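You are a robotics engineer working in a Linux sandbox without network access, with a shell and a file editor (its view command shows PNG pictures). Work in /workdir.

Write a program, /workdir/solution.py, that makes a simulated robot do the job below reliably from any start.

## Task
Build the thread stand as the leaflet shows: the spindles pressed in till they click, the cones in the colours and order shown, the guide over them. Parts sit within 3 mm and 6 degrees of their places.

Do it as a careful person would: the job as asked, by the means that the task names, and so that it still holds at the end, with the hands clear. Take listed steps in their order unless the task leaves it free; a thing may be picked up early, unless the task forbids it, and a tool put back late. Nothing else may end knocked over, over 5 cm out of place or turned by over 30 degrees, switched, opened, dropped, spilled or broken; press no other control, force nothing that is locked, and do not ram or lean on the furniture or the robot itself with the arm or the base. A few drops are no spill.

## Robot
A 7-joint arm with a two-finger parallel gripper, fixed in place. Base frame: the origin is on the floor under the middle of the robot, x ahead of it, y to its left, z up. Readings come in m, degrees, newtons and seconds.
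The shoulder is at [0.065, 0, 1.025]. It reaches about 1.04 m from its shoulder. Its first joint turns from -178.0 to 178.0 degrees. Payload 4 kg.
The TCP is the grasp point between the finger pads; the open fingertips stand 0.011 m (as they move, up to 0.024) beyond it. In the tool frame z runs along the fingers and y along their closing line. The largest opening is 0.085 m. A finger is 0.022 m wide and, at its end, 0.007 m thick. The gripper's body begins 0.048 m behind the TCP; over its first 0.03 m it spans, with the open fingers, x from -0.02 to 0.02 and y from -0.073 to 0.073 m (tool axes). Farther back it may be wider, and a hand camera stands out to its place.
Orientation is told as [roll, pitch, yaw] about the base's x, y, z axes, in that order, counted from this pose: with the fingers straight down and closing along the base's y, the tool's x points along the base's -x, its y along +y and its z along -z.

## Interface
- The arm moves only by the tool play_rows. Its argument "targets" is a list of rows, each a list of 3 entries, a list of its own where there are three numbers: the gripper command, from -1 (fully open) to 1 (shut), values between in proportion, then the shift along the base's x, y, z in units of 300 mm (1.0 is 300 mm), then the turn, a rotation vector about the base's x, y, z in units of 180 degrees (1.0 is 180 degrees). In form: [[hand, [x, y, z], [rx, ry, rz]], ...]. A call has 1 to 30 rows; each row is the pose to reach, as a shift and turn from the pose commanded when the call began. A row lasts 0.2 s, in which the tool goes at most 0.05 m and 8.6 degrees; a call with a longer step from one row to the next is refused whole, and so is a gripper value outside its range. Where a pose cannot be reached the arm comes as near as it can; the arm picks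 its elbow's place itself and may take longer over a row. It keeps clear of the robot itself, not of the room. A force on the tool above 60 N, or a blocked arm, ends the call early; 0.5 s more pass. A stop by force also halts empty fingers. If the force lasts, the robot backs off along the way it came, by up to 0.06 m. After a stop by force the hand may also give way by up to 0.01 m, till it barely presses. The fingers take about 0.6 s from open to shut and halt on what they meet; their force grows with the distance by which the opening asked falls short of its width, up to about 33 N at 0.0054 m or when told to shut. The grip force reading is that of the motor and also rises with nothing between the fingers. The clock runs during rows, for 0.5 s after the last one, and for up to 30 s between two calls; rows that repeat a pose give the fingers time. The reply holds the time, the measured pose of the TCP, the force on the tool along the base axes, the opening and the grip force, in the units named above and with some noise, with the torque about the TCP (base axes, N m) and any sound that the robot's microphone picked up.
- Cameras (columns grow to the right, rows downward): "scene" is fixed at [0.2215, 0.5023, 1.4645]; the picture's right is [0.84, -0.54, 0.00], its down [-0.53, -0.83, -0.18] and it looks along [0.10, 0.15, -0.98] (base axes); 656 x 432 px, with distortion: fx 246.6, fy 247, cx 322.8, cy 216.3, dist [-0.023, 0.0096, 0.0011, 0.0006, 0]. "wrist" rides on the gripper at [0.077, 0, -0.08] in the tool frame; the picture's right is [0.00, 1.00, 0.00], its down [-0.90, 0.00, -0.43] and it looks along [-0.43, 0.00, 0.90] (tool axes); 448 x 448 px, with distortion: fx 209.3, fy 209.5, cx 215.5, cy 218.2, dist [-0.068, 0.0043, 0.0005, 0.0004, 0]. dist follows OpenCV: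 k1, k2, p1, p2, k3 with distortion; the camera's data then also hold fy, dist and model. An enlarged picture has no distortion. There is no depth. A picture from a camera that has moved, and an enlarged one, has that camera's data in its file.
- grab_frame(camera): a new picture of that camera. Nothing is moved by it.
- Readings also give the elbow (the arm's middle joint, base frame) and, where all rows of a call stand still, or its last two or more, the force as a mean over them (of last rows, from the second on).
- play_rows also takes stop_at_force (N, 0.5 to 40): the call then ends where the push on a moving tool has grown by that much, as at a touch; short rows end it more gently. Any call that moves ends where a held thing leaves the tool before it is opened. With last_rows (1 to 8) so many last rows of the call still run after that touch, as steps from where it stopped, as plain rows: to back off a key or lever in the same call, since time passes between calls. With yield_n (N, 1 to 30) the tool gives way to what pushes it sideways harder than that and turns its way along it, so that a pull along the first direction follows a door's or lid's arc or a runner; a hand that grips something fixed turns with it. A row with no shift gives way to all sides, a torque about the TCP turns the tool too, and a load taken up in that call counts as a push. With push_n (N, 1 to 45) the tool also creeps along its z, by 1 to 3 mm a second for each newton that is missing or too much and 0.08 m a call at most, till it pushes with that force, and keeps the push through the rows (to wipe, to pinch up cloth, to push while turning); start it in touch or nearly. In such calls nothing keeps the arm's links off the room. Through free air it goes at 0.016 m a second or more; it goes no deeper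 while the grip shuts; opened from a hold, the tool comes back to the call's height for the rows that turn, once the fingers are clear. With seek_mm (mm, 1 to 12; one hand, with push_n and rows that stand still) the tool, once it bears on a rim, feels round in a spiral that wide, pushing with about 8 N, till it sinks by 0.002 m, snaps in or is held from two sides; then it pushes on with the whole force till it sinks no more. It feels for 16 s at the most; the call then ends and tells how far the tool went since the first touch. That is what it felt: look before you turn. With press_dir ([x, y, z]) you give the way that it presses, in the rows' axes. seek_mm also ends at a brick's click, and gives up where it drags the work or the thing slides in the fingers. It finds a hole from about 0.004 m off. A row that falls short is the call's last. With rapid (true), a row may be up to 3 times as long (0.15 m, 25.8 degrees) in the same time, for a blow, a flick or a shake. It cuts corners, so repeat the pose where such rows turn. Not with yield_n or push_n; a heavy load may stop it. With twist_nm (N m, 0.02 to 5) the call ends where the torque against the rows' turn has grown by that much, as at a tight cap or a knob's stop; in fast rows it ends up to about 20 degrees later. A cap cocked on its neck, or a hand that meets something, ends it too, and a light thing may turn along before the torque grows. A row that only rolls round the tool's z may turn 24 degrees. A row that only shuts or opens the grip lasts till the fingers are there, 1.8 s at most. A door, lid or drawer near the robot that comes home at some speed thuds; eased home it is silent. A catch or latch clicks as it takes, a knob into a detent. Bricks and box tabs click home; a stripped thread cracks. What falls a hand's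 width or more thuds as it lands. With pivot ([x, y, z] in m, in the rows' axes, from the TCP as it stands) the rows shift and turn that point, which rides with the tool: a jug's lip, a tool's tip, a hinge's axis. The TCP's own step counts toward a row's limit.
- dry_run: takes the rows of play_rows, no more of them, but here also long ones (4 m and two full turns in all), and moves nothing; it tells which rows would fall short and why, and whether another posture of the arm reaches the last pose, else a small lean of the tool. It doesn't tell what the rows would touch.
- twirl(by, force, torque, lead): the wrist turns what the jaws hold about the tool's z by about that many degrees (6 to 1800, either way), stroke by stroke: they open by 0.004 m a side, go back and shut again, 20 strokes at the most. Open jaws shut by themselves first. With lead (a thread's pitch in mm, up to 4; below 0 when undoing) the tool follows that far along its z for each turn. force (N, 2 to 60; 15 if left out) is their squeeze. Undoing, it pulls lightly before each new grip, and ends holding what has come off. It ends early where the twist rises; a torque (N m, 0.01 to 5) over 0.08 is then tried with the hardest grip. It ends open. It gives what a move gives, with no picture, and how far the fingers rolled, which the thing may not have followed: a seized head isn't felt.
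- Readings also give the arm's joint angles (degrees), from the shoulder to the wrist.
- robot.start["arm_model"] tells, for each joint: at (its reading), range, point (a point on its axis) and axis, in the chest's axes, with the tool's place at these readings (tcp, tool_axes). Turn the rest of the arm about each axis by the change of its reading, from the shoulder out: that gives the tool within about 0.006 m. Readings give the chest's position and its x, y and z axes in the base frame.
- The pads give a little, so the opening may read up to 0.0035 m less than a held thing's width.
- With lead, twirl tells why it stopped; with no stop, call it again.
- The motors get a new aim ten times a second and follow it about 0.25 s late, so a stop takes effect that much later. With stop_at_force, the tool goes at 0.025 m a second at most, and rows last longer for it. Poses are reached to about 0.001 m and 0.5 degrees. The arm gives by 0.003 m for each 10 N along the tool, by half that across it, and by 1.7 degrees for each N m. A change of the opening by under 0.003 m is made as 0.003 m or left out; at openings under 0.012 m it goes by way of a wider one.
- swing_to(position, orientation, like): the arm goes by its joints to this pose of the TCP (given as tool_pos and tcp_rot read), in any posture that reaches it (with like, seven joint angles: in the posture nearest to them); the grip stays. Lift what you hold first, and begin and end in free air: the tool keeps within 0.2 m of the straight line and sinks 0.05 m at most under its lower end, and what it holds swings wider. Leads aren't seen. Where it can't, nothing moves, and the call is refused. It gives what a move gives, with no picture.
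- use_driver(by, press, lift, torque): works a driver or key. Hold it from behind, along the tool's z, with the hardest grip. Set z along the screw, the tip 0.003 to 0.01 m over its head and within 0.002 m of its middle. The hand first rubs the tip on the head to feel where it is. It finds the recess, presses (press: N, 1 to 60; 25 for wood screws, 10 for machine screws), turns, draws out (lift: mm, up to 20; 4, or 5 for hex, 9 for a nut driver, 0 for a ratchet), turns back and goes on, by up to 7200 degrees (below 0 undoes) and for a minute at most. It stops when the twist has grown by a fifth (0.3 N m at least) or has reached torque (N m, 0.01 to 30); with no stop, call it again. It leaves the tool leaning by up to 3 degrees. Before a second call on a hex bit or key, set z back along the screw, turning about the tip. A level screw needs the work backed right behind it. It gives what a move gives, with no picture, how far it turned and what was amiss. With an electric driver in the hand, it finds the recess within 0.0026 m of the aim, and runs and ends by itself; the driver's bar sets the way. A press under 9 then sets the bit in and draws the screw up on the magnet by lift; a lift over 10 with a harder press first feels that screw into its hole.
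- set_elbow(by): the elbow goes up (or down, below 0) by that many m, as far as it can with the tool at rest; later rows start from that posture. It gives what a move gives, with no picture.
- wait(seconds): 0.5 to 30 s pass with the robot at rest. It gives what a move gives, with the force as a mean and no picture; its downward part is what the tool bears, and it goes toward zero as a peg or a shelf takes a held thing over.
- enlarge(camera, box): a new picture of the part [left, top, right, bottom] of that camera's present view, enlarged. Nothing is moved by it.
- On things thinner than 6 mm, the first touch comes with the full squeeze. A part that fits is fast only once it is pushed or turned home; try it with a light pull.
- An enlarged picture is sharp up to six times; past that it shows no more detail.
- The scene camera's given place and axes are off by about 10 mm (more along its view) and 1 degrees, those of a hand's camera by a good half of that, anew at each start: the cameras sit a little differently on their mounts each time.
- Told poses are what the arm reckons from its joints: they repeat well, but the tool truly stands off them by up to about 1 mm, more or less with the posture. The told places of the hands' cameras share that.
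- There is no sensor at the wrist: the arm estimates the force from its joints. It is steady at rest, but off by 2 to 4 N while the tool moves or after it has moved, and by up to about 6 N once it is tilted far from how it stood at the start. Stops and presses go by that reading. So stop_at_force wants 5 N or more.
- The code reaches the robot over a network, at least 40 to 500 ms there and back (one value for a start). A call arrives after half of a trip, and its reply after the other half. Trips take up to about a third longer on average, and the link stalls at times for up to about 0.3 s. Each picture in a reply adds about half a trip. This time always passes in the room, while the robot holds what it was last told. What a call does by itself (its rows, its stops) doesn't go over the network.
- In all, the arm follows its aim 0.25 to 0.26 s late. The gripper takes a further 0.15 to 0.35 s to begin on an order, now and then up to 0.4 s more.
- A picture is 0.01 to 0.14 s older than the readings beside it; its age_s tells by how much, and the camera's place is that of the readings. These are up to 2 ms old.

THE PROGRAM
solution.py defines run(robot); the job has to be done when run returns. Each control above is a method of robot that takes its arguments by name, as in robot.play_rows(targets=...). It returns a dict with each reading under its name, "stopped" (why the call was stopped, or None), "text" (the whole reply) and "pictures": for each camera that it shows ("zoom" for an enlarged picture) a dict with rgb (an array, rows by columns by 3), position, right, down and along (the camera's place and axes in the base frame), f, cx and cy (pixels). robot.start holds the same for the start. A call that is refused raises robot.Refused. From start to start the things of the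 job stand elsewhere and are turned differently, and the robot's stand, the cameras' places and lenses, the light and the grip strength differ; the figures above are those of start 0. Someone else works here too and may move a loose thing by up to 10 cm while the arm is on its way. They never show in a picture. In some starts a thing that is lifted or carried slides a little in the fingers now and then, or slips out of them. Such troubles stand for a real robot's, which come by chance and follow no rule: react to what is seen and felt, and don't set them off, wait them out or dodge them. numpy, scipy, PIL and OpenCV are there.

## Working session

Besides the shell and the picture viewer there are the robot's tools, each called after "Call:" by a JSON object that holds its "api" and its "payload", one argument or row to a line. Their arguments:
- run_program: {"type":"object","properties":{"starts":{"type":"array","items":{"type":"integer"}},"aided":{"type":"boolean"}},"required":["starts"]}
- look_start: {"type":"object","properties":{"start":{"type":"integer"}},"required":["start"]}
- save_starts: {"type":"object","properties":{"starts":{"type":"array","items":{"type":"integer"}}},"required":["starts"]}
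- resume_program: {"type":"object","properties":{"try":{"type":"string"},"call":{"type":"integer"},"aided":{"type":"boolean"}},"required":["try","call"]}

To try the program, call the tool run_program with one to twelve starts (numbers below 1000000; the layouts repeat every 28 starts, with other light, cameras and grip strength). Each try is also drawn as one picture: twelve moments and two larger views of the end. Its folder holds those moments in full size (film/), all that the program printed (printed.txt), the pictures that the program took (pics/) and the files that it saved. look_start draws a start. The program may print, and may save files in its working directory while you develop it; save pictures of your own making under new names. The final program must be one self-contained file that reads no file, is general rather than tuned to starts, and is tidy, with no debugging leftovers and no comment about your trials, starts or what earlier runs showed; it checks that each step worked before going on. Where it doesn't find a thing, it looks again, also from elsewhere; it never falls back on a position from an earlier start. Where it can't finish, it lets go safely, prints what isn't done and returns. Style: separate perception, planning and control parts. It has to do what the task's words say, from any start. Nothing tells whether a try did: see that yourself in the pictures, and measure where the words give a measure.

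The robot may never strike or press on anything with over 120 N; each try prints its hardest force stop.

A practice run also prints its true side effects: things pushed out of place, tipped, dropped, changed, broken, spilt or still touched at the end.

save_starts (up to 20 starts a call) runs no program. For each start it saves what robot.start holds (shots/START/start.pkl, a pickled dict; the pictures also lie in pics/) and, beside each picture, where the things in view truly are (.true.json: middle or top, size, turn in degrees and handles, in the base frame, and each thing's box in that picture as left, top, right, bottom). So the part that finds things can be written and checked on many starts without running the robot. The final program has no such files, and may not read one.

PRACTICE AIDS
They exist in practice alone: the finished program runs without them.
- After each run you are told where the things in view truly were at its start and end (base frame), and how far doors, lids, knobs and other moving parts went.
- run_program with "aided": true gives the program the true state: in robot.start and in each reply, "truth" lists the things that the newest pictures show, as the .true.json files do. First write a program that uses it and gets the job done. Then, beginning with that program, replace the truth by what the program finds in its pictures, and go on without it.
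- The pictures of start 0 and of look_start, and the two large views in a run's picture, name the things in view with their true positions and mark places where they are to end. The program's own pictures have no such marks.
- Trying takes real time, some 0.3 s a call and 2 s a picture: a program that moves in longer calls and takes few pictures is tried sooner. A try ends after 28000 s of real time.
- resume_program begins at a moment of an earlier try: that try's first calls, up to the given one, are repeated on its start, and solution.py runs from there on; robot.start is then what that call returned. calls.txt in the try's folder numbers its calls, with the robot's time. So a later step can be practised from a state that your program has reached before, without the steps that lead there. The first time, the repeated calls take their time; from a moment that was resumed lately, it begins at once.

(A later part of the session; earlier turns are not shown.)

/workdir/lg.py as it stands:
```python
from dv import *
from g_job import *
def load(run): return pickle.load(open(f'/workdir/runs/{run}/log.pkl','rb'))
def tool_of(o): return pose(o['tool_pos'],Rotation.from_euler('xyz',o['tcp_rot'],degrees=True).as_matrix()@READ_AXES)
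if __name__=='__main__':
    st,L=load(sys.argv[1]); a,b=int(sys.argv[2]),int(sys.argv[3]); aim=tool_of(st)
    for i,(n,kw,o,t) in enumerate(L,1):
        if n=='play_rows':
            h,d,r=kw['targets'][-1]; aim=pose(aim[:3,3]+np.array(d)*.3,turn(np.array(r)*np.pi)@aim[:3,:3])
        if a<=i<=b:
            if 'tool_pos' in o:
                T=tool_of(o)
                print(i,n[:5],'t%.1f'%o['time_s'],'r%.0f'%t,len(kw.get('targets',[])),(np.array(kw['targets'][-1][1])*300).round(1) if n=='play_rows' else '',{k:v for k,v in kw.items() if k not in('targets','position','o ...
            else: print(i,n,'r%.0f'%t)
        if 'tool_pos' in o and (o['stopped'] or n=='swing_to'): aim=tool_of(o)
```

```bash
cd /workdir && cat runs/015_start3/notes.txt | cut -c1-220 | head -230
```

```text
   3 repose [ 46.  29. -46.  62.  21.  97. -15.]
   5   track_base base 0.83 d[13.4 -11.0 -11.0 -0.1 -0.0 0.4]
   7   find_leaflet leaflet 0.96 d[-26.8 -20.0 -0.7 -0.1 0.1 0.5]
  14   find_leaflet leaflet 0.96 d[-29.9 -18.3 -0.2 -0.0 -0.0 0.0]
  22 survey base [321.7 604.3 749.6 -0.0 0.0 -45.1] mount [-1.0 -1.5 2.8 0.2 0.3 0.8] order ['white', 'red', 'yellow', 'blue']  missing [('mast', 'white'), ('guide', 'teal'), ('cone holder', 'black'), ('cone holder', 'bl
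  30   is_seated spindle -0.01 d[0.1 -0.6 -0.0 0.3 -0.0 0.0]
  30   is_seated spindle 0.08 d[1.6 -1.7 -0.4 4.9 3.0 -0.0]
  30   is_seated spindle 0.05 d[0.3 2.2 1.5 -2.9 -0.7 0.0]
  30   is_seated spindle 0.07 d[0.4 0.1 -0.0 0.4 0.5 -0.0]
  30 search stes[314.1 26.9 0.1 0.0 0.0 0.0] stes[184.9 26.5 0.2 0.0 0.0 0.0] stes[228.2 26.0 -0.2 0.0 0.0 0.0] stes[271.0 27.4 -0.2 0.0 0.0 -0.0] whim[-119.1 -92.7 15.9 69.7 69.9 69.1] teag[-0.0 -142.0 6.1 0.0 0.0 0.0] 
  30 plan steel spindle c0.1 o20 take[316.9 24.1 109.9 -62.4 -150.7 -9.9] leave[-108.3 -17.7 114.9 -62.4 -150.7 -9.9] 
  34   relocate spindle 0.69 d[0.5 1.1 0.3 -0.0 0.1 -0.0]
  34   vanished spindle 0.44 d[0.1 1.5 -0.2 -0.2 0.1 -0.0]
  38 take width 8.0
  40   locate_in_hand spindle 0.62 d[0.5 0.4 -0.5 -0.1 3.8 0.1]
  40   track_base base 0.90 d[0.1 -0.4 0.1 -0.0 -0.0 -0.1]
  44   locate_in_hand spindle 0.70 d[-1.0 -0.1 0.6 0.3 -3.3 0.1]
  44   track_base base 0.97 d[0.3 0.4 -0.3 0.0 -0.0 0.0]
  49 settle_at off [0.3 -0.6 -0.4 0.2 -0.0 0.4] F [-0.1  0.3 -1.1]
  50 lower off [-0.2 0.1 1.0 -0.0 0.2 -0.3] F [-0.9 -0.4  0.2]  stopped in row 17: the force o
  52   heard snap F [0.9, -3.7, 9.4]
  53 insert off [-0.1 0.1 -0.2 0.5 0.1 -0.3] F [ 0.5 -0.6 -1.1] CLICK
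  57   is_seated spindle 0.65 d[-0.5 -0.3 -0.1 -0.3 0.1 -0.0]
  57 deliver done
  57 plan steel spindle c0.1 o20 take[273.7 24.7 109.7 -62.4 -150.7 -9.9] leave[-33.9 -17.7 114.7 -62.5 -150.7 -9.9] 
  61   relocate spindle 0.76 d[-0.1 1.2 0.4 1.0 0.4 -0.0]
  65 take width 8.0
  67   locate_in_hand spindle 0.59 d[-0.9 0.2 0.2 0.1 -0.2 0.1]
  67   track_base base 0.90 d[-0.5 -0.1 0.1 0.0 -0.1 0.0]
  71   locate_in_hand spindle 0.72 d[-0.0 0.1 -0.2 0.1 0.5 0.1]
  71   track_base base 0.96 d[0.2 -0.2 -0.5 0.0 0.0 -0.1]
  76 settle_at off [0.1 -0.3 0.4 -0.1 -0.5 0.2] F [ 1.1  1.4 -1.6]
  77 lower off [0.2 -0.7 12.8 -0.5 0.0 -0.3] F [-1.1  0.7 -1.6]  stopped in row 9: the force on
  78   stopped stopped in row 5: it sank and bears again, or is held from two sides; the commanded pose is now the measured one
  78 seek time_s: 171.3 tool_pos: [0.2901, 0.6193, 0.8644] tcp_rot: [-2.6, 17.7, -91.2] wrist_force: [-2.5, -0.6, 0.9] mean force: [-0.96, -0.26, 6.34] wrist_torque: [0.04, -0.19, -0.17] width: 0.008 grip_force
  83   heard snap F [-8.3, -1.2, 14.8]
  84 insert off [2.1 1.1 -14.4 0.9 1.4 0.1] F [-1.3 -1.2  3.5] CLICK
  88   is_seated spindle 0.69 d[-0.5 -0.2 0.1 -0.3 0.3 0.0]
  88 deliver done
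  88 plan steel spindle c0.1 o20 take[230.9 23.3 109.6 -62.4 -150.7 -9.9] leave[38.9 -18.7 114.4 -82.1 -142.0 -13.1] 
  92   relocate spindle 0.70 d[0.8 2.0 0.3 0.7 0.4 0.0]
  92   vanished spindle 0.46 d[-0.5 -1.3 -0.1 0.1 -0.2 -0.0]
  96 take width 8.0
  98   locate_in_hand spindle 0.61 d[-0.2 0.1 -0.0 0.1 -0.1 0.1]
  98   track_base base 0.89 d[-0.3 0.2 0.8 0.0 0.0 -0.0]
 102   locate_in_hand spindle 0.71 d[0.0 0.1 -0.2 0.1 0.5 0.1]
 102   track_base base 0.97 d[0.2 0.5 -0.3 -0.0 0.0 0.0]
 107 settle_at off [0.4 -0.1 -0.1 -0.4 -0.1 -0.3] F [-0.7  0.7  0. ]
 108 lower off [-0.3 1.0 0.7 -0.1 -0.4 0.2] F [-0.7  0.7  0.4]  stopped in row 17: the force o
 110   heard snap F [-1.8, -2.1, 14.0]
 111 insert off [-0.0 -0.1 -0.9 0.4 -0.4 0.1] F [ 2.  -1.1 -0.2] CLICK
 115   is_seated spindle 0.76 d[-0.5 -0.5 0.3 -0.3 0.3 -0.0]
 115 deliver done
 115 plan steel spindle c0.0 o20 take[185.9 22.8 110.0 -100.4 -130.9 -15.9] leave[112.0 -18.5 114.9 -100.6 -130.8 -16.0] 
 119   relocate spindle 0.76 d[0.4 0.6 0.2 0.0 0.1 -0.0]
 123 take width 8.0
 125   locate_in_hand spindle 0.62 d[1.2 0.2 1.0 -0.0 3.4 0.1]
 127   locate_in_hand spindle 0.65 d[-0.5 -0.0 0.4 0.2 -3.6 0.1]
 127   track_base base 0.89 d[-0.3 -0.5 0.3 -0.0 -0.0 0.0]
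 131   locate_in_hand spindle 0.68 d[0.1 0.1 -0.1 0.0 0.3 0.0]
 131   track_base base 0.97 d[-0.0 -0.1 0.1 -0.0 -0.0 0.0]
 136 settle_at off [-1.1 0.7 0.9 0.1 -0.0 -0.0] F [-1.3  0.8 -2.1]
 137 lower off [0.0 -0.0 0.1 0.2 0.0 0.1] F [-0.7 -0.4 -0.6]  stopped in row 17: the force o
 139   heard snap F [-0.1, -0.9, 13.2]
 140 insert off [0.5 0.1 -1.3 0.3 0.1 -0.0] F [1.5 0.1 0.7] CLICK
 144   is_seated spindle 0.83 d[-0.5 0.2 0.0 -0.0 0.3 -0.0]
 144 deliver done
 144 plan black cone holder c0.5 o20 take[212.4 -36.1 30.8 -59.5 -135.3 -18.2] leave[115.2 -19.7 49.9 -56.5 -136.4 -17.3] 
 148   relocate cone holder 0.91 d[0.8 0.9 0.5 0.2 0.1 -0.0]
 152 take width 31.9
 154   locate_in_hand cone holder 0.84 d[0.2 0.4 0.4 0.4 0.8 0.5]
 154   track_base base 0.82 d[-0.2 0.1 -0.2 0.0 -0.0 0.0]
 158   locate_in_hand cone holder 0.85 d[0.4 0.0 -0.6 0.0 -0.1 0.0]
 158   locate_mouth spindle 0.16 d[-0.5 -0.1 0.0 0.0 -0.0 0.0]
 158 deliver SETBACK the black cone holder and its seat don't show clearly
 160   locate_in_hand cone holder 0.82 d[-0.2 0.1 0.4 0.1 0.1 0.1]
 160   track_base base 0.81 d[0.1 0.4 0.4 -0.0 -0.0 0.0]
 164   locate_in_hand cone holder 0.86 d[0.2 -0.0 -0.4 -0.0 -0.2 -0.0]
 164   locate_mouth spindle 0.83 d[0.2 -0.0 0.4 -0.0 0.3 0.0]
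 169 settle_at off [0.4 -0.1 -0.0 -0.3 -0.1 0.1] F [-1.2  0.3 -1.3]
 170 lower off [0.1 0.2 -1.0 -0.1 -0.2 -0.2] F [-0.7  1.1  1.3]  stopped in row 23: the force o
 177 insert off [0.7 0.1 -2.5 1.4 -0.3 0.1] F [-1.1  2.6  0.5] 
 181   is_seated cone holder 0.88 d[0.3 0.3 -1.6 0.0 0.1 0.0]
 181 deliver done
 183 repose [ 45.  29. -46.  64.  21.  94. -15.]
 183 plan black cone holder c0.9 o20 take[334.6 -33.9 30.1 -148.5 -61.7 -45.4] leave[-114.8 -20.1 49.7 -136.6 -78.9 -41.8] 
 187   relocate cone holder 0.90 d[-0.6 0.8 0.5 -0.1 -0.1 0.0]
 191 take width 32.8
 193   locate_in_hand cone holder 0.81 d[0.4 0.2 0.1 -0.1 -0.1 0.0]
 193   track_base base 0.83 d[0.3 -0.1 -0.2 -0.0 0.0 0.1]
 197   locate_in_hand cone holder 0.82 d[0.0 0.0 -0.1 -0.0 0.0 0.0]
 197   locate_mouth spindle 0.98 d[-0.0 -0.3 -0.0 0.0 -0.0 0.0]
 202 settle_at off [-0.4 -0.1 -0.1 0.0 0.2 0.1] F [ 0.3  0.6 -0.8]
 203 lower off [0.6 0.2 -0.6 0.1 -0.2 0.0] F [ 0.7  0.1 -2.5]  stopped in row 25: the force o
 211 insert off [0.5 0.9 -2.6 0.1 -0.8 0.1] F [ 0.5  0.8 -0.7] 
 215   is_seated cone holder 0.79 d[-0.1 0.7 -1.5 0.1 -0.3 0.0]
 215 deliver done
 215 plan black cone holder c1.2 o20 take[172.9 -137.6 32.9 -143.4 -77.3 -35.8] leave[-37.3 -20.1 50.3 -111.6 -111.7 -27.8] 
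 219   relocate cone holder 0.97 d[-0.1 -0.2 -1.3 -0.1 -0.1 0.0]
 223 take width 31.9
 225   locate_in_hand cone holder 0.84 d[0.9 0.4 0.4 0.4 0.6 0.4]
 225   track_base base 0.90 d[-0.1 -0.4 -1.0 -0.0 -0.0 -0.2]
 229   locate_in_hand cone holder 0.87 d[0.2 0.0 -0.2 0.1 -0.1 0.0]
 229   locate_mouth spindle 0.49 d[-0.5 -0.7 0.0 -0.1 -0.0 0.0]
 234 settle_at off [-0.2 -0.1 0.2 -0.1 -0.0 -0.4] F [-0.4  1.3 -1. ]
 235 lower off [1.0 0.2 1.0 -0.1 -0.0 0.4] F [ 2.  -1.6 -0.5]  stopped in row 21: the force o
 243 insert off [1.0 0.8 -1.8 1.3 -0.6 0.1] F [ 3.6 -0.5  0.9] 
 247   is_seated cone holder 0.86 d[0.3 0.1 -0.5 0.1 -0.1 -0.0]
 247 deliver done
 247 plan black cone holder c1.5 o20 take[310.2 -189.8 32.4 -43.6 -140.4 -13.3] leave[36.5 -21.5 48.9 -108.0 -107.8 -33.0] 
 251   relocate cone holder 0.91 d[1.1 0.9 -0.5 0.1 0.2 -0.0]
 255 take width 31.9
 257   locate_in_hand cone holder 0.86 d[-0.0 0.3 0.4 0.3 0.3 0.4]
 257   track_base base 0.87 d[-0.5 -0.3 0.5 -0.0 0.0 0.0]
 261   locate_in_hand cone holder 0.89 d[0.3 0.1 -0.4 0.0 -0.1 0.0]
 261   locate_mouth spindle 0.90 d[0.6 0.3 0.6 -0.0 0.1 -0.0]
 266 settle_at off [-0.2 0.1 0.0 -0.1 -0.1 0.0] F [-0.9  0.  -0.8]
 267 lower off [-0.5 0.1 -0.6 -0.1 0.1 0.3] F [ 1.3 -0.6  1. ]  stopped in row 24: the force o
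 274 insert off [-0.1 0.6 -3.3 1.6 -0.7 0.3] F [1.7 1.5 3.4] 
 278   is_seated cone holder 0.81 d[-0.4 -0.1 -1.6 -0.0 -0.0 -0.0]
 278 deliver done
 278 plan white cone c0.0 o20 take[-246.1 -140.9 91.9 -61.1 -149.1 -10.8] leave[-109.4 -18.0 111.3 -61.8 -148.9 -10.9] 
 281   relocate cone 0.94 d[-0.3 -0.5 -1.0 0.2 0.3 0.0]
 285 take width 39.7
 287   locate_in_hand cone 0.82 d[1.6 0.6 -0.5 0.2 0.1 0.3]
 287   track_base base 0.82 d[0.1 0.8 0.5 -0.0 0.0 0.1]
 291   locate_in_hand cone 0.84 d[0.1 -0.0 -0.2 0.1 -0.1 0.1]
 291   locate_mouth spindle 0.82 d[0.6 0.6 -0.4 -0.1 0.1 -0.0]
 296 settle_at off [0.7 -0.5 -0.5 0.1 0.0 0.1] F [ 0.1  0.5 -2.8]
 297 lower off [-0.7 0.4 2.1 0.0 0.1 -0.1] F [0.1 0.6 0.5]  stopped in row 20: the force o
 305 insert off [0.1 0.7 0.7 1.3 -0.7 -0.3] F [-1.8  0.5  0.1] 
 309   is_seated cone 0.93 d[0.5 -0.2 -1.6 0.1 0.5 -0.0]
 309 deliver done
 309 plan yellow cone c0.0 o20 take[-168.1 -171.2 91.8 -80.8 -140.5 -14.3] leave[38.8 -17.2 112.8 -81.1 -140.3 -14.3] 
 312   relocate cone 0.97 d[-0.2 -1.2 -1.7 0.0 0.1 0.0]
 316 take width 40.3
 318   locate_in_hand cone 0.86 d[1.6 0.5 -1.0 0.7 0.1 0.4]
 318   track_base base 0.85 d[-0.4 -0.6 -0.8 -0.0 -0.0 0.0]
 322   locate_in_hand cone 0.83 d[0.0 -0.0 -0.1 0.2 -0.1 0.1]
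 322   locate_mouth spindle 0.00 d[0.0 0.0 -0.0 -0.0 -0.0 -0.0]
 322 deliver SETBACK the yellow cone and its seat don't show clearly
 324   locate_in_hand cone 0.85 d[0.2 -0.0 -0.1 -0.1 -0.0 -0.0]
 324   track_base base 0.84 d[-0.1 0.6 0.5 -0.0 -0.0 -0.0]
 328   locate_in_hand cone 0.83 d[-0.3 0.0 0.2 0.1 0.0 0.0]
 328   locate_mouth spindle 0.75 d[-0.0 0.2 -0.0 -0.0 0.0 0.0]
 333 settle_at off [-0.6 -0.4 0.2 0.1 0.2 -0.0] F [-2.4  0.9 -1.8]
 334 lower off [-0.4 0.1 1.2 0.2 0.0 0.0] F [-0.8  0.8  0.8]  stopped in row 21: the force o
 342 insert off [-0.0 0.6 -1.4 1.6 -0.8 0.1] F [-0.7  2.1  1.2] 
 346   is_seated cone 0.97 d[-0.4 -0.5 0.2 -0.2 0.1 -0.0]
 346 deliver done
 346 plan blue cone c0.0 o20 take[-208.2 -70.4 89.1 -81.0 -140.4 -14.3] leave[112.1 -17.7 112.7 -81.1 -140.3 -14.3] 
 349   relocate cone 0.96 d[-0.2 -1.1 0.0 0.4 0.1 -0.0]
 353 take width 40.7
 355   locate_in_hand cone 0.84 d[2.8 0.6 -2.2 0.9 -0.4 0.5]
 355   track_base base 0.83 d[-0.3 0.4 0.3 -0.0 -0.0 -0.0]
 359   locate_in_hand cone 0.83 d[-0.1 0.0 0.0 0.0 0.0 0.0]
 359   locate_mouth spindle 0.85 d[0.5 0.2 -0.3 -0.0 0.1 0.0]
 364 settle_at off [-0.0 0.5 -0.3 -0.1 0.1 0.3] F [-1.8  0.  -0.4]
 365 lower off [0.2 0.4 1.0 0.0 0.0 -0.3] F [-0.6  0.2  0.6]  stopped in row 22: the force o
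 376 insert off [0.1 1.3 -6.0 1.9 -1.2 -0.4] F [-1.8  0.3  0. ] 
 380   is_seated cone 0.92 d[0.3 -0.7 -0.2 -0.3 -0.2 -0.0]
 380 deliver done
 380 plan red cone c0.9 o20 take[-369.5 -103.3 77.0 -53.8 -146.6 -17.1] leave[-33.8 -16.0 111.1 -19.5 -146.9 -5.6] 
 383   relocate cone 0.95 d[0.4 0.3 0.6 1.9 2.5 -0.3]
 387 take width 40.7
 389   locate_in_hand cone 0.94 d[2.3 -0.5 -3.1 -0.4 0.5 -0.5]
 389   track_base base 0.90 d[0.6 0.0 -0.7 0.0 0.0 0.1]
 393   locate_in_hand cone 0.91 d[0.1 0.1 -0.2 -0.1 -0.0 -0.0]
 393   locate_mouth spindle 0.70 d[0.7 0.8 -0.2 -0.1 0.1 0.0]
 398 settle_at off [-0.1 0.4 -0.1 0.1 0.0 0.1] F [-0.7 -1.5 -2.5]
 399 lower off [0.1 -0.2 2.2 -0.0 0.2 -0.0] F [-0.9  1.2  0. ]  stopped in row 20: the force o
 406 insert off [0.5 -0.0 0.7 1.4 -0.2 0.2] F [0.1 0.4 1.6] 
 410   is_seated cone 0.96 d[-1.0 -2.3 1.4 0.0 0.2 -0.0]
 410 deliver done
 410 plan white mast c4.3 o25 take[41.1 -101.2 30.2 175.1 0.3 -41.6] leave[-1.3 23.2 177.5 -87.9 -88.2 -55.1] 
 415   relocate mast 0.73 d[0.9 -0.3 2.9 -1.0 -1.7 -0.3]
 419 take width 12.0
 422   locate_in_hand mast 0.70 d[-1.7 0.3 1.6 0.6 -2.7 0.5]
 422   track_base base 0.67 d[-0.9 -0.1 0.0 -0.0 -0.0 0.3]
 426   locate_in_hand mast 0.81 d[0.7 0.3 1.4 0.5 2.0 -0.2]
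 426   track_base base 0.89 d[1.5 -1.0 -0.3 0.0 0.0 -0.0]
 431 settle_at off [-0.1 0.2 0.9 -0.1 -0.0 -0.2] F [ 0.6  1.2 -2.3]
 432 lower off [-0.7 0.9 0.4 -0.3 -0.1 0.1] F [ 0.4  2.6 -0.2]  stopped in row 19: the force o
 438 insert off [-0.1 0.4 -7.3 1.4 -1.2 -0.0] F [ 2.2  3.1 -1.2] 
 442   is_seated mast 0.69 d[-0.2 0.7 -1.1 -0.3 0.3 -0.3]
 442 deliver done
 442 plan teal guide c2.7 o20 take[-0.0 -147.3 35.2 -112.8 -112.9 -26.0] leave[-0.1 34.9 265.3 -112.9 -112.8 -26.1] 
 446   relocate guide 0.89 d[-0.1 -0.7 -1.1 -1.2 1.2 -0.0]
 450 take width 20.4
 452   locate_in_hand guide 0.75 d[0.7 0.1 0.5 -0.0 -1.4 0.2]
 452   track_base base 0.75 d[-1.1 1.3 0.8 0.0 -0.0 -0.3]
 456   locate_in_hand guide 0.75 d[-0.4 0.0 0.1 -0.1 0.3 -0.1]
 456   locate_mouth mast 0.89 d[-0.7 0.3 1.4 0.7 0.3 0.4]
 461 settle_at off [-0.4 -0.2 0.2 -0.6 0.0 0.1] F [ 1.   0.9 -0.3]
 462 lower off [0.1 0.7 -1.9 0.2 -0.5 -0.4] F [0.1 1.2 5.4]  None
 468 insert off [0.7 1.8 -12.4 1.5 -1.3 -0.3] F [-0.8  0.7 -0.7] 
 472   is_seated guide 0.84 d[-0.7 -5.1 -1.6 2.2 -0.1 0.1]
 472 deliver SETBACK the teal guide isn't where it was left
 476   is_seated guide 0.78 d[-0.3 -4.4 -0.3 3.2 0.1 -0.1]
 476 search grec[-295.0 -18.0 -1.6 0.0 0.0 40.1] missing []
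 480   is_seated cone 0.75 d[1.4 -1.6 -0.5 0.0 0.3 -0.0]
 480   is_seated cone 0.83 d[0.1 -3.5 -0.1 0.6 0.6 0.0]
 480   is_seated cone 0.81 d[0.3 -1.0 -2.1 0.2 0.5 -0.0]
 480   is_seated cone 0.73 d[0.2 -0.1 -1.8 0.8 0.6 0.0]
 480   is_seated mast 0.60 d[1.4 -1.0 -0.0 1.1 -0.2 0.0]
 480   is_seated guide 0.64 d[0.4 -4.1 -0.9 3.5 0.1 0.1]
 480 inspect ok
 482 repose [ 45.  29. -45.  64.  20.  94. -15.]
```

View /workdir/runs/015_start3/film.png

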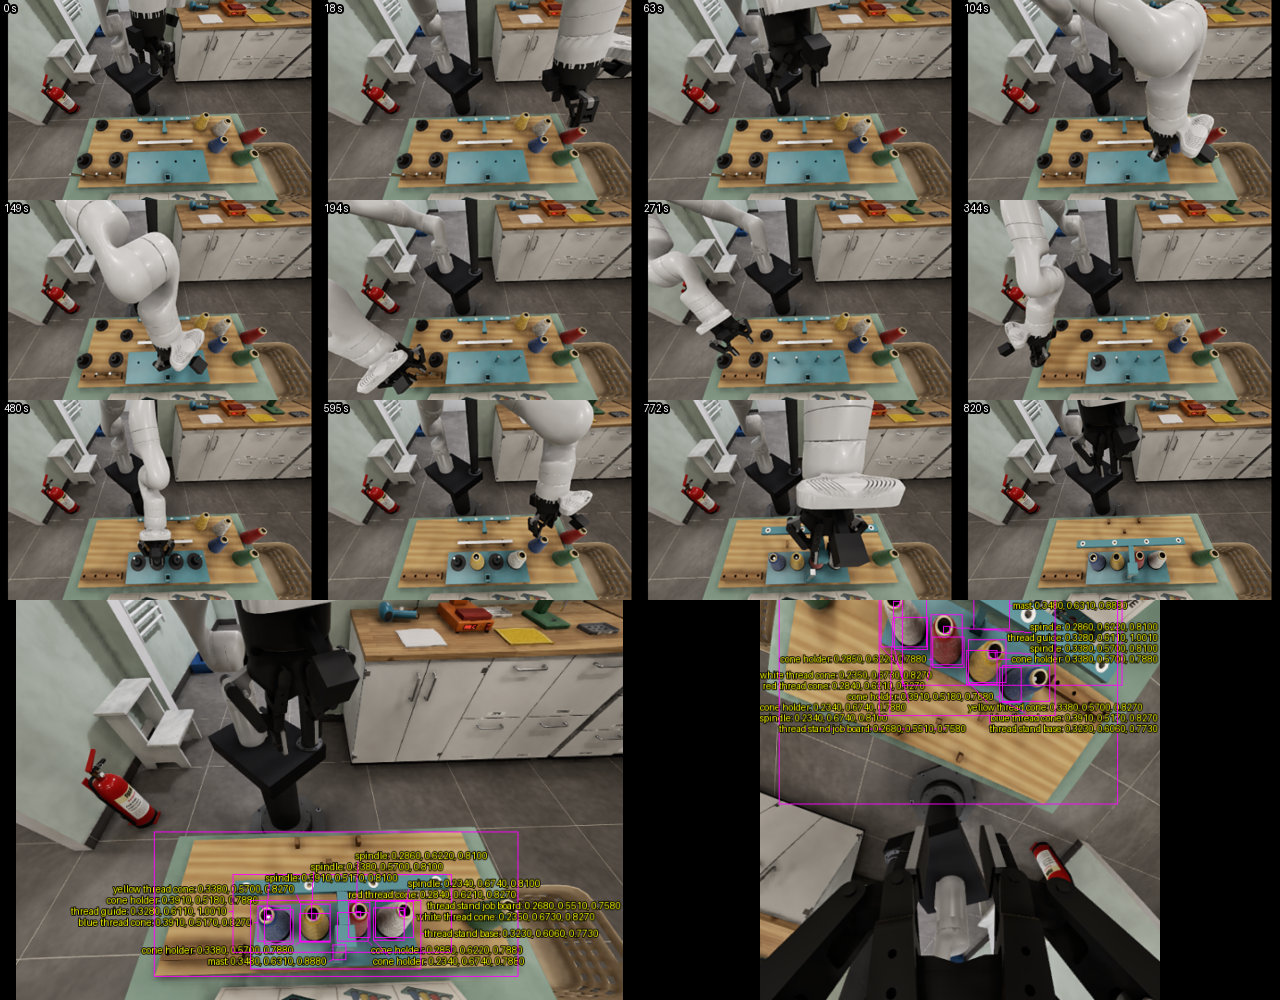

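```bash
cd /workdir && ./py lg.py 015_start3 1 120 12 | cut -c1-200
```

```text
1 grab_frame r1
2 play_ t6.2 r14 23 [36.3 39.4 61.1]  p [ 221.9  451.9 1123.5] e [-0.  -0.1 -0.1] [0.1 0.2 0.1] F [-2. -1.  0.] w85.3  
3 swing t9.9 r20 0   p [ 221.8  451.7 1123.8] e [-0.1 -0.3  0.2] [ 0.  -0.2 -0. ] F [-2.  0. -1.] w85.3  
4 play_ t11.6 r24 5 [ 31.3  70.8 -19.6]  p [ 253.5  523.1 1104.3] e [0.4 0.6 0.1] [-0.2  0.1  0.1] F [ 1. -0.  0.] w85.3  
5 grab_frame r26
6 play_ t14.2 r32 8 [-6.5 -1.2 21.1]  p [ 246.7  521.5 1125.7] e [0.1 0.2 0.4] [-0.1 -0.1  0.1] F [0. 2. 0.] w85.3  
7 grab_frame r34
8 enlarge r37
9 play_ t18.3 r42 13 [-132.6  156.7 -102.9]  p [ 114.6  678.2 1022.2] e [ 0.6  0.2 -0.2] [-0.1  0.2 -0. ] F [-1.  1. -0.] w85.3  
10 grab_frame r44
11 play_ t24.9 r57 29 [ 255.4 -269.2  -40. ]  p [369.9 409.4 982. ] e [ 0.5  0.6 -0.5] [ 0.3 -0.1 -0.1] F [-1.  1. -1.] w85.3  
12 grab_frame r58
13 play_ t28.7 r65 15 [-71.1   0.8  -5.3]  p [298.3 410.1 977.2] e [-0.   0.5  0. ] [-0.2  0.1  0.1] F [ 0.  1. -0.] w85.3  
14 grab_frame r66
15 play_ t34.5 r79 13 [-272.4  205.2    3.5]  p [ 25.7 614.8 980.3] e [-0.3 -0.  -0.3] [-0.2  0.2 -0. ] F [-0.  1.  0.] w85.3  
16 grab_frame r80
17 play_ t37.0 r85 8 [123.3 144.9   6.6]  p [149.4 759.7 986.6] e [ 0.1 -0.  -0.6] [-0.2  0.2 -0.1] F [-0.  1. -1.] w85.3  
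18 grab_frame r86
19 play_ t41.8 r96 20 [ 380.6 -374.3  -13.5]  p [530.1 385.7 973.7] e [ 0.2  0.3 -0. ] [0.  0.3 0.1] F [-0.  1. -2.] w85.3  
20 grab_frame r98
21 play_ t44.5 r103 9 [-172.2 -109.3   13.8]  p [357.8 276.3 987.4] e [ 0.2  0.2 -0.2] [0.1 0.2 0.2] F [-1.  0. -2.] w85.3  
22 grab_frame r104
23 play_ t50.5 r119 18 [-236.3  385.9   24.2]  p [ 121.2  662.3 1011.2] e [-0.1  0.3 -0.6] [-0.3 -0.1 -0.2] F [0. 1. 0.] w85.3  
24 grab_frame r121
25 play_ t57.2 r136 29 [ 251.6 -271.8  -40.4]  p [373.  390.  971.2] e [ 0.  -0.2 -0.2] [ 0.2 -0.   0. ] F [-1. -1. -1.] w85.3  
26 grab_frame r138
27 play_ t61.0 r145 15 [-80.9  21.1 -46.3]  p [292.3 411.5 925. ] e [ 0.2  0.2 -0. ] [0.2 0.1 0.2] F [ 1. -0. -1.] w85.3  
28 grab_frame r146
29 play_ t63.5 r151 8 [-33.3  93.4 168.3]  p [ 258.4  504.7 1092.7] e [-0.4  0.  -0.7] [-0.1  0.2 -0.2] F [-2.  0. -2.] w85.3  
30 grab_frame r153
31 play_ t84.9 r220 1 [0. 0. 0.]  p [ 258.6  504.5 1092.7] e [-0.2 -0.2 -0.7] [-0.1  0.2 -0.2] F [-2.  0. -3.] w28.3  
32 play_ t88.3 r229 14 [ 303.6 -129.4 -167.2]  p [562.5 375.9 925.8] e [ 0.   0.6 -0.4] [-0.2  0.3 -0.1] F [ 1. -1. -1.] w28.3  
33 grab_frame r230
34 enlarge r231
35 play_ t90.4 r235 2 [0.5 1.1 0.3]  p [563.2 376.6 926. ] e [ 0.3  0.2 -0.4] [-0.3  0.2 -0.2] F [-0.  0. -2.] w28.3  
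36 play_ t94.8 r244 10 [  0.   21.6 -66.6] {'stop_at_force': 7} p [562.9 398.4 859.6] e [-0.   0.4 -0.3] [-0.3  0.3 -0.1] F [-0.  0.  0.] w28.3  
37 play_ t96.2 r247 2 [0. 0. 0.]  p [562.9 398.5 859.5] e [-0.   0.5 -0.4] [-0.3  0.3 -0.1] F [-0.  0. -0.] w8.0  
38 play_ t98.6 r258 3 [ 0.  0. 45.] {'stop_at_force': 14} p [562.8 398.2 905.4] e [-0.1  0.2  0.5] [-0.3  0.2 -0.2] F [-0.  1. -3.] w8.0  
39 play_ t104.1 r278 24 [-330.3  270.4   17.7]  p [232.3 668.5 921.9] e [-0.4  0.1 -0.6] [0.1 0.3 0.4] F [-0. -0.  0.] w8.0  
40 grab_frame r279
41 play_ t105.9 r285 3 [ 19.5  -0.1 -31.6]  p [251.4 668.6 890.7] e [-0.7  0.3 -0.2] [-0.1  0.2  0.3] F [-1. -0. -0.] w8.0  
42 enlarge r287
43 play_ t107.3 r292 3 [-40.   -0.9   0. ]  p [211.8 667.5 890.8] e [-0.3  0.1 -0.1] [-0.1  0.2  0.3] F [-0. -1. -1.] w8.0  
44 enlarge r293
45 play_ t109.3 r299 3 [20.5  1.2 -7.4]  p [232.7 668.5 883.6] e [ 0.  -0.2  0.1] [-0.   0.3  0.2] F [-0. -1. -2.] w8.0  
46 play_ t110.3 r302 2 [-0.   0.2 -0.1]  p [232.4 669.3 883. ] e [-0.2  0.5 -0.5] [ 0.2  0.2 -0.1] F [-1.  2. -2.] w8.0  
47 play_ t111.3 r306 2 [ 0.3 -0.6  0.5]  p [232.6 668.5 883.8] e [-0.3  0.3 -0.2] [-0.2  0.2  0.1] F [-1.  0. -2.] w8.0  
48 play_ t112.3 r309 2 [ 0.1  0.2 -0.3]  p [233.6 668.5 883.3] e [ 0.6  0.2 -0.4] [0.  0.1 0.3] F [-1. -0. -1.] w8.0  
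49 play_ t113.5 r313 2 [-0.9  0.2  0.2]  p [232.1 668.8 884. ] e [0.1 0.3 0. ] [-0.   0.4  0.1] F [-0.  0. -1.] w8.0  
50 play_ t117.4 r328 19 [  0.    0.  -28.5] {'stop_at_force': 7} p [232.5 668.8 865.5] e [ 0.5  0.3 10. ] [-0.   0.3  0. ] F [-1. -0.  0.] w8.0  stopped in r
51 play_ t118.5 r334 2 [ 0.  0. -5.]  p [232.7 669.8 865.4] e [0.2 1.  4.9] [ 0.1 -0.  -0. ] F [-1. -2.  7.] w8.0  
52 play_ t119.5 r340 2 [-0.2 -1.  -5. ]  p [232.6 668.9 864.3] e [0.3 1.1 8.8] [ 0.5 -0.1 -0. ] F [ 1. -4.  9.] w8.0 snap 
53 play_ t120.7 r346 3 [0.3 1.1 8.8]  p [232.6 668.8 864.3] e [ 0.  -0.1  0. ] [-0.  0. -0.] F [ 0. -1. -1.] w8.0  
54 play_ t121.7 r350 2 [ 0.  -0.1  0. ]  p [232.6 668.8 864.3] e [0. 0. 0.] [-0. -0.  0.] F [ 1. -0. -2.] w8.0  
55 play_ t122.9 r354 1 [0. 0. 0.]  p [232.6 668.8 864.3] e [0. 0. 0.] [-0. -0.  0.] F [ 0. -1. -2.] w20.8  
56 play_ t124.7 r357 6 [ -0.3 -21.5  66.6]  p [232.1 647.8 930.8] e [-0.2  0.5 -0.1] [ 0.1 -0.  -0. ] F [ 1.  1. -1.] w20.8  
57 grab_frame r359
58 play_ t128.4 r368 1 [0. 0. 0.]  p [232.  647.9 930.5] e [-0.3  0.6 -0.4] [-0. -0.  0.] F [ 1.  1. -1.] w27.5  
59 play_ t132.0 r378 15 [ 300.1 -241.    -5. ]  p [532.  406.5 925. ] e [-0.4  0.2 -0.9] [ 0.1 -0.2  0.1] F [-2.  1. -0.] w27.5  
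60 grab_frame r380
61 enlarge r381
62 play_ t134.0 r385 2 [-0.1  1.2  0.4]  p [531.9 408.2 926.5] e [-0.4  0.7  0.2] [ 0.1 -0.2  0.2] F [-0. -0. -1.] w27.5  
63 play_ t138.4 r396 10 [  0.   21.6 -66.6] {'stop_at_force': 7} p [531.6 429.1 859.2] e [-0.7 -0.1 -0.5] [ 0.1 -0.2  0.2] F [-0. -0. -2.] w27.5  
64 play_ t139.8 r399 2 [0. 0. 0.]  p [531.7 429.1 859.2] e [-0.6 -0.1 -0.5] [ 0.1 -0.2  0.2] F [-1. -0. -2.] w8.0  
65 play_ t142.2 r407 3 [ 0.  0. 45.] {'stop_at_force': 14} p [532.1 428.9 904.2] e [-0.2 -0.3 -0.5] [ 0.1 -0.2  0.1] F [-1.  2.  0.] w8.0  
66 play_ t146.9 r424 20 [-247.1  186.6   17.6]  p [285.  615.7 921.7] e [-0.2 -0.1 -0.6] [ 0.  -0.2  0.3] F [ 0. -0. -0.] w8.0  
67 grab_frame r425
68 play_ t148.7 r431 3 [ 19.4   1.7 -30.4]  p [304.  617.2 891.6] e [-0.6 -0.3 -0.3] [-0.1 -0.1  0.2] F [ 0. -1. -0.] w8.0  
69 enlarge r432
70 play_ t150.1 r437 3 [-40.   -1.1   0. ]  p [264.4 616.  891.6] e [-0.2 -0.4 -0.3] [-0.1 -0.1  0.2] F [ 0.  2. -0.] w8.0  
71 enlarge r438
72 play_ t152.1 r444 3 [19.9  0.4 -8.7]  p [283.8 616.4 882.3] e [-0.7 -0.4 -0.9] [-0.1 -0.4  0.2] F [-1.  1. -1.] w8.0  
73 play_ t153.1 r448 2 [0.7 0.4 0.9]  p [284.8 617.  883.4] e [-0.4 -0.2 -0.7] [-0.1  0.  -0.1] F [ 0.  2. -2.] w8.0  
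74 play_ t154.1 r450 2 [-0.3 -0.2 -0.2]  p [284.8 616.9 883.7] e [-0.  -0.  -0.2] [0.2 0.  0.1] F [-0. -0. -2.] w8.0  
75 play_ t155.1 r454 2 [-0.3 -0.1 -0.5]  p [284.2 617.  883. ] e [-0.3  0.2 -0.4] [ 0.2 -0.3  0.4] F [0. 1. 0.] w8.0  
76 play_ t156.1 r456 2 [ 0.3 -0.2  0.2]  p [284.2 617.  882.8] e [-0.6  0.4 -0.8] [-0.3 -0.3  0.1] F [ 1.  1. -2.] w8.0  
77 play_ t158.5 r464 19 [  0.    0.  -27.6] {'stop_at_force': 7} p [284.7 616.1 877. ] e [-0.1 -0.5 21. ] [-0.3 -0.3  0.1] F [-1.  1. -2.] w8.0  stopped in r
78 play_ t171.3 r510 5 [0. 0. 0.] {'push_n': 10, 'seek_mm': 5, 'press_dir': [0, 0, -1]} p [290.1 619.3 864.4] e [  5.4   3.2 -12.6] [ 0.5  2.7 -0.1] F [-2. -1.  1.] w8.0  stopped in r
79 play_ t172.3 r514 2 [ 0.  0. -5.]  p [290.  619.7 864.2] e [-0.1  0.4  4.8] [-0.  -0.1 -0. ] F [-3. -2.  7.] w8.0  
80 play_ t173.4 r518 2 [ 0.1 -0.4 -5. ]  p [289.7 620.  863.8] e [-0.5  1.1  9.4] [ 0.4 -0.3  0. ] F [-2. -2. 12.] w8.0  
81 play_ t174.4 r522 2 [ 0.4 -0.7 -5. ]  p [289.2 620.7 863.5] e [-1.4  2.5 14.1] [ 0.8 -0.3  0.1] F [-4. -3. 18.] w8.0  
82 play_ t175.4 r525 2 [ 0.9 -1.4 -5. ]  p [289.3 620.6 861.9] e [-2.2  3.8 17.5] [ 1.3 -0.3  0.1] F [-4. -2. 21.] w8.0  
83 play_ t176.4 r528 2 [ 0.8 -1.3 -5. ]  p [286.8 617.9 849.8] e [-5.5  2.4 10.4] [ 0.8 -0.8  0.4] F [-8. -1. 15.] w8.0 snap 
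84 play_ t177.7 r532 3 [-5.5  2.4 10.4]  p [286.6 617.9 849.8] e [-0.2  0.   0. ] [-0.  -0.5  0. ] F [-1. -1.  4.] w8.0  
85 play_ t178.7 r535 2 [-0.2  0.   0. ]  p [286.5 617.8 849.8] e [-0.1 -0.1  0. ] [ 0.1 -0.3  0. ] F [-1. -1.  4.] w8.0  
86 play_ t179.9 r539 1 [0. 0. 0.]  p [286.4 617.9 848.8] e [-0.2  0.  -1. ] [-0.  -0.3  0. ] F [ 1.  0. -0.] w20.8  
87 play_ t181.7 r542 6 [  1.4 -22.2  66.4]  p [287.8 595.6 916. ] e [-0.2 -0.1 -0.2] [ 0.1 -0.3  0. ] F [-0. -1. -1.] w20.8  
88 grab_frame r543
89 play_ t184.6 r549 1 [0. 0. 0.]  p [287.7 595.6 915.7] e [-0.3 -0.1 -0.5] [ 0.1 -0.3  0. ] F [-1. -1. -1.] w27.5  
90 play_ t187.5 r553 11 [ 213.1 -160.1    9.7]  p [501.1 435.1 925.3] e [-0.  -0.5 -0.5] [-0.  -0.2  0. ] F [-1.  1. -0.] w27.5  
91 grab_frame r554
92 enlarge r555
93 play_ t189.4 r558 2 [0.8 2.  0.3]  p [501.5 437.7 924.9] e [-0.4  0.1 -1.3] [-0.  -0.2  0. ] F [-1. -2. -1.] w27.5  
94 play_ t193.8 r567 10 [  0.   21.6 -66.6] {'stop_at_force': 7} p [501.4 458.8 858.5] e [-0.5 -0.4 -1.1] [-0.  -0.2  0. ] F [-1. -1.  1.] w27.5  
95 play_ t195.2 r571 2 [0. 0. 0.]  p [501.4 458.8 858.6] e [-0.5 -0.4 -1. ] [-0.  -0.2  0. ] F [-0. -1.  1.] w8.0  
96 play_ t197.6 r577 3 [ 0.  0. 45.] {'stop_at_force': 14} p [501.6 458.9 904.1] e [-0.3 -0.3 -0.5] [-0.  -0.2  0. ] F [-0.  0. -2.] w8.0  
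97 play_ t201.5 r587 16 [-165.   104.2   17.4]  p [336.5 563.1 920.6] e [-0.4 -0.3 -1.4] [-0.  -0.1  0.1] F [-0. -1.  0.] w8.0  
98 grab_frame r588
99 play_ t203.3 r593 3 [ 19.8   1.  -30.2]  p [356.5 563.8 891. ] e [-0.2 -0.6 -0.8] [-0.  -0.3  0.1] F [-1.  1. -1.] w8.0  
100 enlarge r594
101 play_ t204.7 r597 3 [-40.   -1.1   0. ]  p [316.3 562.6 891. ] e [-0.4 -0.7 -0.8] [-0.  -0.3  0.1] F [-1. -0.  0.] w8.0  
102 enlarge r599
103 play_ t206.7 r604 3 [20.4  0.8 -8.5]  p [337.2 563.7 882.8] e [ 0.1 -0.4 -0.5] [-0.1 -0.5  0.2] F [ 1. -1. -2.] w8.0  
104 play_ t207.7 r606 2 [-0.1  0.4  0.5]  p [336.5 564.5 882.9] e [-0.5 -0.1 -0.9] [ 0.1 -0.5  0.2] F [-2.  1. -1.] w8.0  
105 play_ t208.7 r609 2 [ 0.6 -0.4  0.4]  p [337.3 564.  883.7] e [-0.3 -0.2 -0.4] [ 0.  -0.2 -0.2] F [0. 0. 1.] w8.0  
106 play_ t209.7 r611 2 [-0.2  0.1 -0.4]  p [337.4 564.  883.7] e [-0.1 -0.4 -0. ] [-0.1  0.  -0.1] F [-1.  0.  0.] w8.0  
107 play_ t210.7 r613 2 [-0.3  0.1 -0.4]  p [337.  564.5 883.5] e [-0.2 -0.   0.2] [-0.2 -0.4  0.1] F [-1.  1.  0.] w8.0  
108 play_ t214.8 r624 19 [  0.    0.  -28.2] {'stop_at_force': 7} p [336.8 565.1 865. ] e [-0.4  0.6  9.9] [-0.2 -0.3  0.1] F [-1.  1.  0.] w8.0  stopped in r
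109 play_ t215.8 r628 2 [ 0.  0. -5.]  p [337.1 564.9 864.8] e [ 0.3 -0.2  4.8] [ 0.2  0.  -0. ] F [-3.  1.  8.] w8.0  
110 play_ t216.9 r632 2 [-0.3  0.2 -5. ]  p [336.1 565.3 863.6] e [-0.4 -0.   8.6] [ 0.4 -0.2 -0.1] F [-2. -2. 14.] w8.0 snap 
111 play_ t218.1 r637 3 [-0.4 -0.   8.6]  p [337.1 564.  863.4] e [ 1.  -1.3 -0.2] [ 0.1  0.2 -0. ] F [ 2. -1. -0.] w8.0  
112 play_ t219.2 r641 2 [ 1.  -1.3 -0.2]  p [337.1 563.7 863.4] e [ 0.  -0.3  0. ] [0.2 0.  0. ] F [3. 1. 0.] w8.0  
113 play_ t220.4 r644 1 [0. 0. 0.]  p [337.1 562.7 863.2] e [ 0.  -1.3 -0.2] [0.2 0.  0. ] F [-1.  0. -2.] w20.8  
114 play_ t222.2 r647 6 [ -0.7 -21.6  66.6]  p [336.6 541.1 929.4] e [ 0.2 -1.3 -0.6] [0.2 0.  0. ] F [-0. -0. -2.] w20.8  
115 grab_frame r649
116 play_ t224.4 r654 1 [0. 0. 0.]  p [336.6 541.1 929.1] e [ 0.2 -1.3 -0.9] [0.2 0.  0. ] F [-0. -0. -2.] w27.5  
117 play_ t226.7 r658 8 [121.8 -72.4  -3.7]  p [458.2 468.4 925.4] e [-0.1 -1.6 -0.8] [ 0.2 -0.  -0.1] F [-3.  1. -2.] w27.5  
118 grab_frame r659
119 enlarge r660
120 play_ t228.5 r664 2 [0.4 0.6 0.2]  p [458.9 469.5 925.5] e [ 0.2 -1.1 -1. ] [0.1 0.  0. ] F [-1.  0. -1.] w27.5  
```

```bash
cd /workdir && cat runs/015_start1/notes.txt | cut -c1-260 | sed -n '1,400p' | awk 'NR<14 || NR>50' ; cat runs/015_start1/printed.txt
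```

```text
   3 repose [ 37.  29. -46.  63.  20.  95. -15.]
   5   track_base base 0.83 d[10.1 0.2 -10.3 0.7 0.1 0.1]
   7   find_leaflet leaflet 0.96 d[-30.0 -16.9 -0.1 -0.1 0.1 0.0]
  15   find_leaflet leaflet 0.94 d[-29.8 -18.1 0.2 0.0 -0.0 0.0]
  23 survey base [392.8 534.5 750.6 -0.0 0.0 -44.9] mount [2.5 -0.8 -2.8 -0.2 0.6 0.1] order ['white', 'red', 'yellow', 'blue']  missing [('mast', 'white'), ('guide', 'teal'), ('cone holder', 'black'), ('cone holder', 'black'), ('cone holder', 'black'), ('cone
  32   is_seated spindle 0.03 d[-1.9 -0.4 2.6 2.0 -2.8 0.0]
  32   is_seated spindle 0.00 d[1.8 -2.3 -0.3 4.7 3.0 -0.0]
  32   is_seated spindle 0.05 d[-1.9 -2.1 -0.5 4.6 -3.4 -0.0]
  32   is_seated spindle -0.01 d[0.0 0.0 0.7 -0.4 0.1 -0.0]
  32 search stes[314.0 26.8 0.3 0.0 0.0 -0.0] stes[184.9 26.3 0.1 0.0 0.0 0.0] stes[271.0 27.1 0.0 0.0 0.0 0.0] stes[227.8 26.5 0.1 0.0 0.0 -0.0] whim[-120.6 -92.0 13.8 69.2 69.1 69.3] teag[0.1 -142.1 5.8 0.0 0.0 -0.0] blac[212.0 -168.5 -0.3 0.0 0.0 45.4] blac
  32 plan steel spindle c0.1 o20 take[316.7 24.1 110.2 -62.4 -150.7 -9.9] leave[-108.3 -17.7 114.9 -62.4 -150.7 -9.9] 
  36   relocate spindle 0.73 d[-0.4 0.8 0.2 1.1 0.0 0.0]
  40 take width 8.0
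 111 plan steel spindle c0.0 o20 take[184.9 22.5 109.9 -117.6 -117.6 -18.6] leave[110.7 -19.4 114.4 -117.7 -117.5 -18.7] 
 115   relocate spindle 0.76 d[0.0 0.3 -0.0 -0.1 -0.1 0.0]
 119 take width 8.0
 121   locate_in_hand spindle 0.68 d[-2.0 -0.1 -1.3 0.1 5.7 -0.0]
 123   locate_in_hand spindle 0.61 d[3.4 -0.2 5.3 0.1 -6.0 0.0]
 125   locate_in_hand spindle 0.69 d[-3.6 -0.0 -3.5 0.1 2.3 -0.0]
 125   track_base base 0.90 d[-0.2 0.3 0.2 0.0 -0.0 0.0]
 129   locate_in_hand spindle 0.59 d[2.7 -0.2 4.6 -0.3 -2.0 -0.1]
 129   track_base base 0.98 d[0.2 -0.3 -0.3 0.0 0.0 0.0]
 134 settle_at off [-0.6 -0.3 0.4 -0.2 0.1 0.2] F [1.1 0.4 0. ]
 135 lower off [-0.7 0.1 17.3 -0.1 -0.1 -0.2] F [ 0.1 -0.1  1.2]  stopped in row 5: the force on
 136 seek time_s: 306.2 tool_pos: [0.4608, 0.4436, 0.8846] tcp_rot: [-0.5, 18.7, -135.2] wrist_force: [-2.0, 3.6, 6.8] mean force: [0.51, -0.11, 7.78] wrist_torque: [0.12, 0.07, 0.18] width: 0.008 grip_force: 3
 137 insert SETBACK the part didn't go home
 137 deliver SETBACK the part didn't go home
 138 deliver SETBACK the arm was held up (out of reach)
 140   locate_in_hand spindle 0.69 d[-4.4 -0.1 -2.9 0.3 -1.7 0.1]
 142   locate_in_hand spindle 0.67 d[-2.8 -0.2 -3.1 -0.2 2.0 -0.1]
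 142   track_base base 0.90 d[-0.2 -0.1 0.3 0.0 0.0 0.0]
 146   locate_in_hand spindle 0.56 d[0.3 -0.2 -0.2 -0.2 0.1 -0.0]
 146   track_base base 0.98 d[0.0 -0.0 -0.4 -0.0 0.0 0.0]
 151 settle_at off [-0.2 0.6 0.2 0.3 0.3 -0.3] F [0.7 1.  0.7]
 152 lower off [0.7 -0.1 18.6 0.4 -0.0 0.4] F [1.5 0.2 1.3]  stopped in row 5: the force on
 153 seek time_s: 344.0 tool_pos: [0.4608, 0.4418, 0.8837] tcp_rot: [-0.4, 18.5, -134.5] wrist_force: [1.1, 0.7, 6.5] mean force: [1.01, 0.14, 8.03] wrist_torque: [0.04, -0.05, 0.03] width: 0.008 grip_force: 39
 154 insert SETBACK the part didn't go home
 154 deliver SETBACK the part didn't go home
 155 deliver SETBACK the arm was held up (out of reach)
 157   locate_in_hand spindle 0.65 d[0.2 0.0 1.4 -0.2 1.7 -0.1]
 157   track_base base 0.89 d[-0.1 0.0 0.6 0.0 -0.0 -0.1]
 161   locate_in_hand spindle 0.54 d[-0.2 -0.2 0.4 -0.1 -0.8 0.0]
 161   track_base base 0.98 d[0.1 0.1 -0.6 0.0 0.0 0.0]
 166 settle_at off [0.2 0.1 -0.1 -0.2 -0.2 0.1] F [ 0.1 -0.6  1.4]
 167 lower off [-0.5 0.3 4.7 -0.2 -0.1 -0.2] F [ 1.  -0.4  0.1]  stopped in row 14: the force o
 168 lower off [-0.5 0.3 4.6 -0.2 -0.1 -0.2] F [ 1.1 -0.8  0.5]  stopped in row 5: the force on
 169 lower off [-0.5 0.3 4.6 -0.2 -0.1 -0.2] F [ 1.3 -0.9  0.7]  stopped in row 4: the force on
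 170 lower off [-0.5 0.4 4.6 -0.2 -0.1 -0.2] F [ 1.6 -0.7  1. ]  stopped in row 5: the force on
 177   heard snap F [-1.9, -1.7, 24.6]
 178 insert off [-0.5 0.2 -12.6 0.5 -0.5 -0.0] F [0.3 1.7 0.4] CLICK
 182   is_seated spindle 0.45 d[0.4 0.3 0.2 -0.2 -0.2 0.0]
 182 deliver done
 182 plan black cone holder c0.5 o20 take[326.4 -197.0 31.7 -56.6 -136.4 -17.3] leave[115.1 -20.2 48.9 -56.6 -136.4 -17.3] 
 186   relocate cone holder 0.91 d[0.0 -0.1 0.2 -0.0 -0.2 -0.0]
 190 take width 33.2
 192   locate_in_hand cone holder 0.79 d[0.3 -0.4 0.4 -0.1 0.3 -0.3]
 192   track_base base 0.83 d[-0.4 0.3 0.7 0.0 -0.0 0.1]
 196   locate_in_hand cone holder 0.86 d[0.2 -0.0 -0.3 -0.0 -0.1 -0.0]
 196   locate_mouth spindle 0.89 d[0.6 -0.2 0.9 -0.1 0.1 -0.0]
 201 settle_at off [-0.1 0.8 -0.1 0.1 -0.0 -0.1] F [-0.9 -1.1  0.8]
 202 lower off [0.6 0.2 -0.9 -0.0 -0.0 0.2] F [ 0.6 -1.7  1.7]  stopped in row 23: the force o
 209 insert off [0.5 0.8 -3.6 1.0 -0.6 0.6] F [ 1.6 -0.9  2.1] 
 213   is_seated cone holder 0.84 d[0.1 0.7 -1.2 0.0 0.0 0.0]
 213 deliver done
 213 plan black cone holder c0.8 o20 take[205.9 -170.2 31.2 -166.4 -22.6 -50.9] leave[-116.4 -19.8 49.2 -148.6 -61.6 -45.4] 
 218   relocate cone holder 0.94 d[-0.3 0.6 0.2 -0.1 -0.2 -0.0]
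 222 take width 33.6
 224   locate_in_hand cone holder 0.82 d[0.2 -0.4 0.0 0.1 0.0 -0.1]
 224   track_base base 0.83 d[0.7 0.3 -0.0 0.0 0.0 -0.0]
 228   locate_in_hand cone holder 0.86 d[0.1 0.0 -0.1 -0.1 0.0 -0.0]
 228   locate_mouth spindle 0.92 d[-0.3 -0.1 0.9 0.0 -0.0 0.0]
 233 settle_at off [-0.1 -0.4 0.1 -0.3 0.1 -0.0] F [ 1.3 -0.5  0. ]
 234 lower off [0.1 0.0 -0.2 -0.1 -0.1 -0.0] F [3.  0.2 1.6]  stopped in row 22: the force o
 243 insert off [0.2 0.7 -2.7 0.7 -0.6 -0.4] F [ 2.3 -0.3  0. ] 
 247   is_seated cone holder 0.79 d[-0.5 0.1 -1.0 0.1 -0.1 0.0]
 247 deliver done
 247 plan SETBACK there is no way to take the cone holder
 249 repose [ 35.  29. -46.  64.  20.  94. -15.]
Setback: no steel spindle is at hand
Setback: the part didn't go home
Setback: the arm was held up (out of reach)
Setback: the part didn't go home
Setback: the arm was held up (out of reach)
Setback: there is no way to take the cone holder
Not in place: black cone holder, black cone holder, white cone, red cone, yellow cone, blue cone, white mast, teal guide.
calls 249 real 1661 sim 534.7
```

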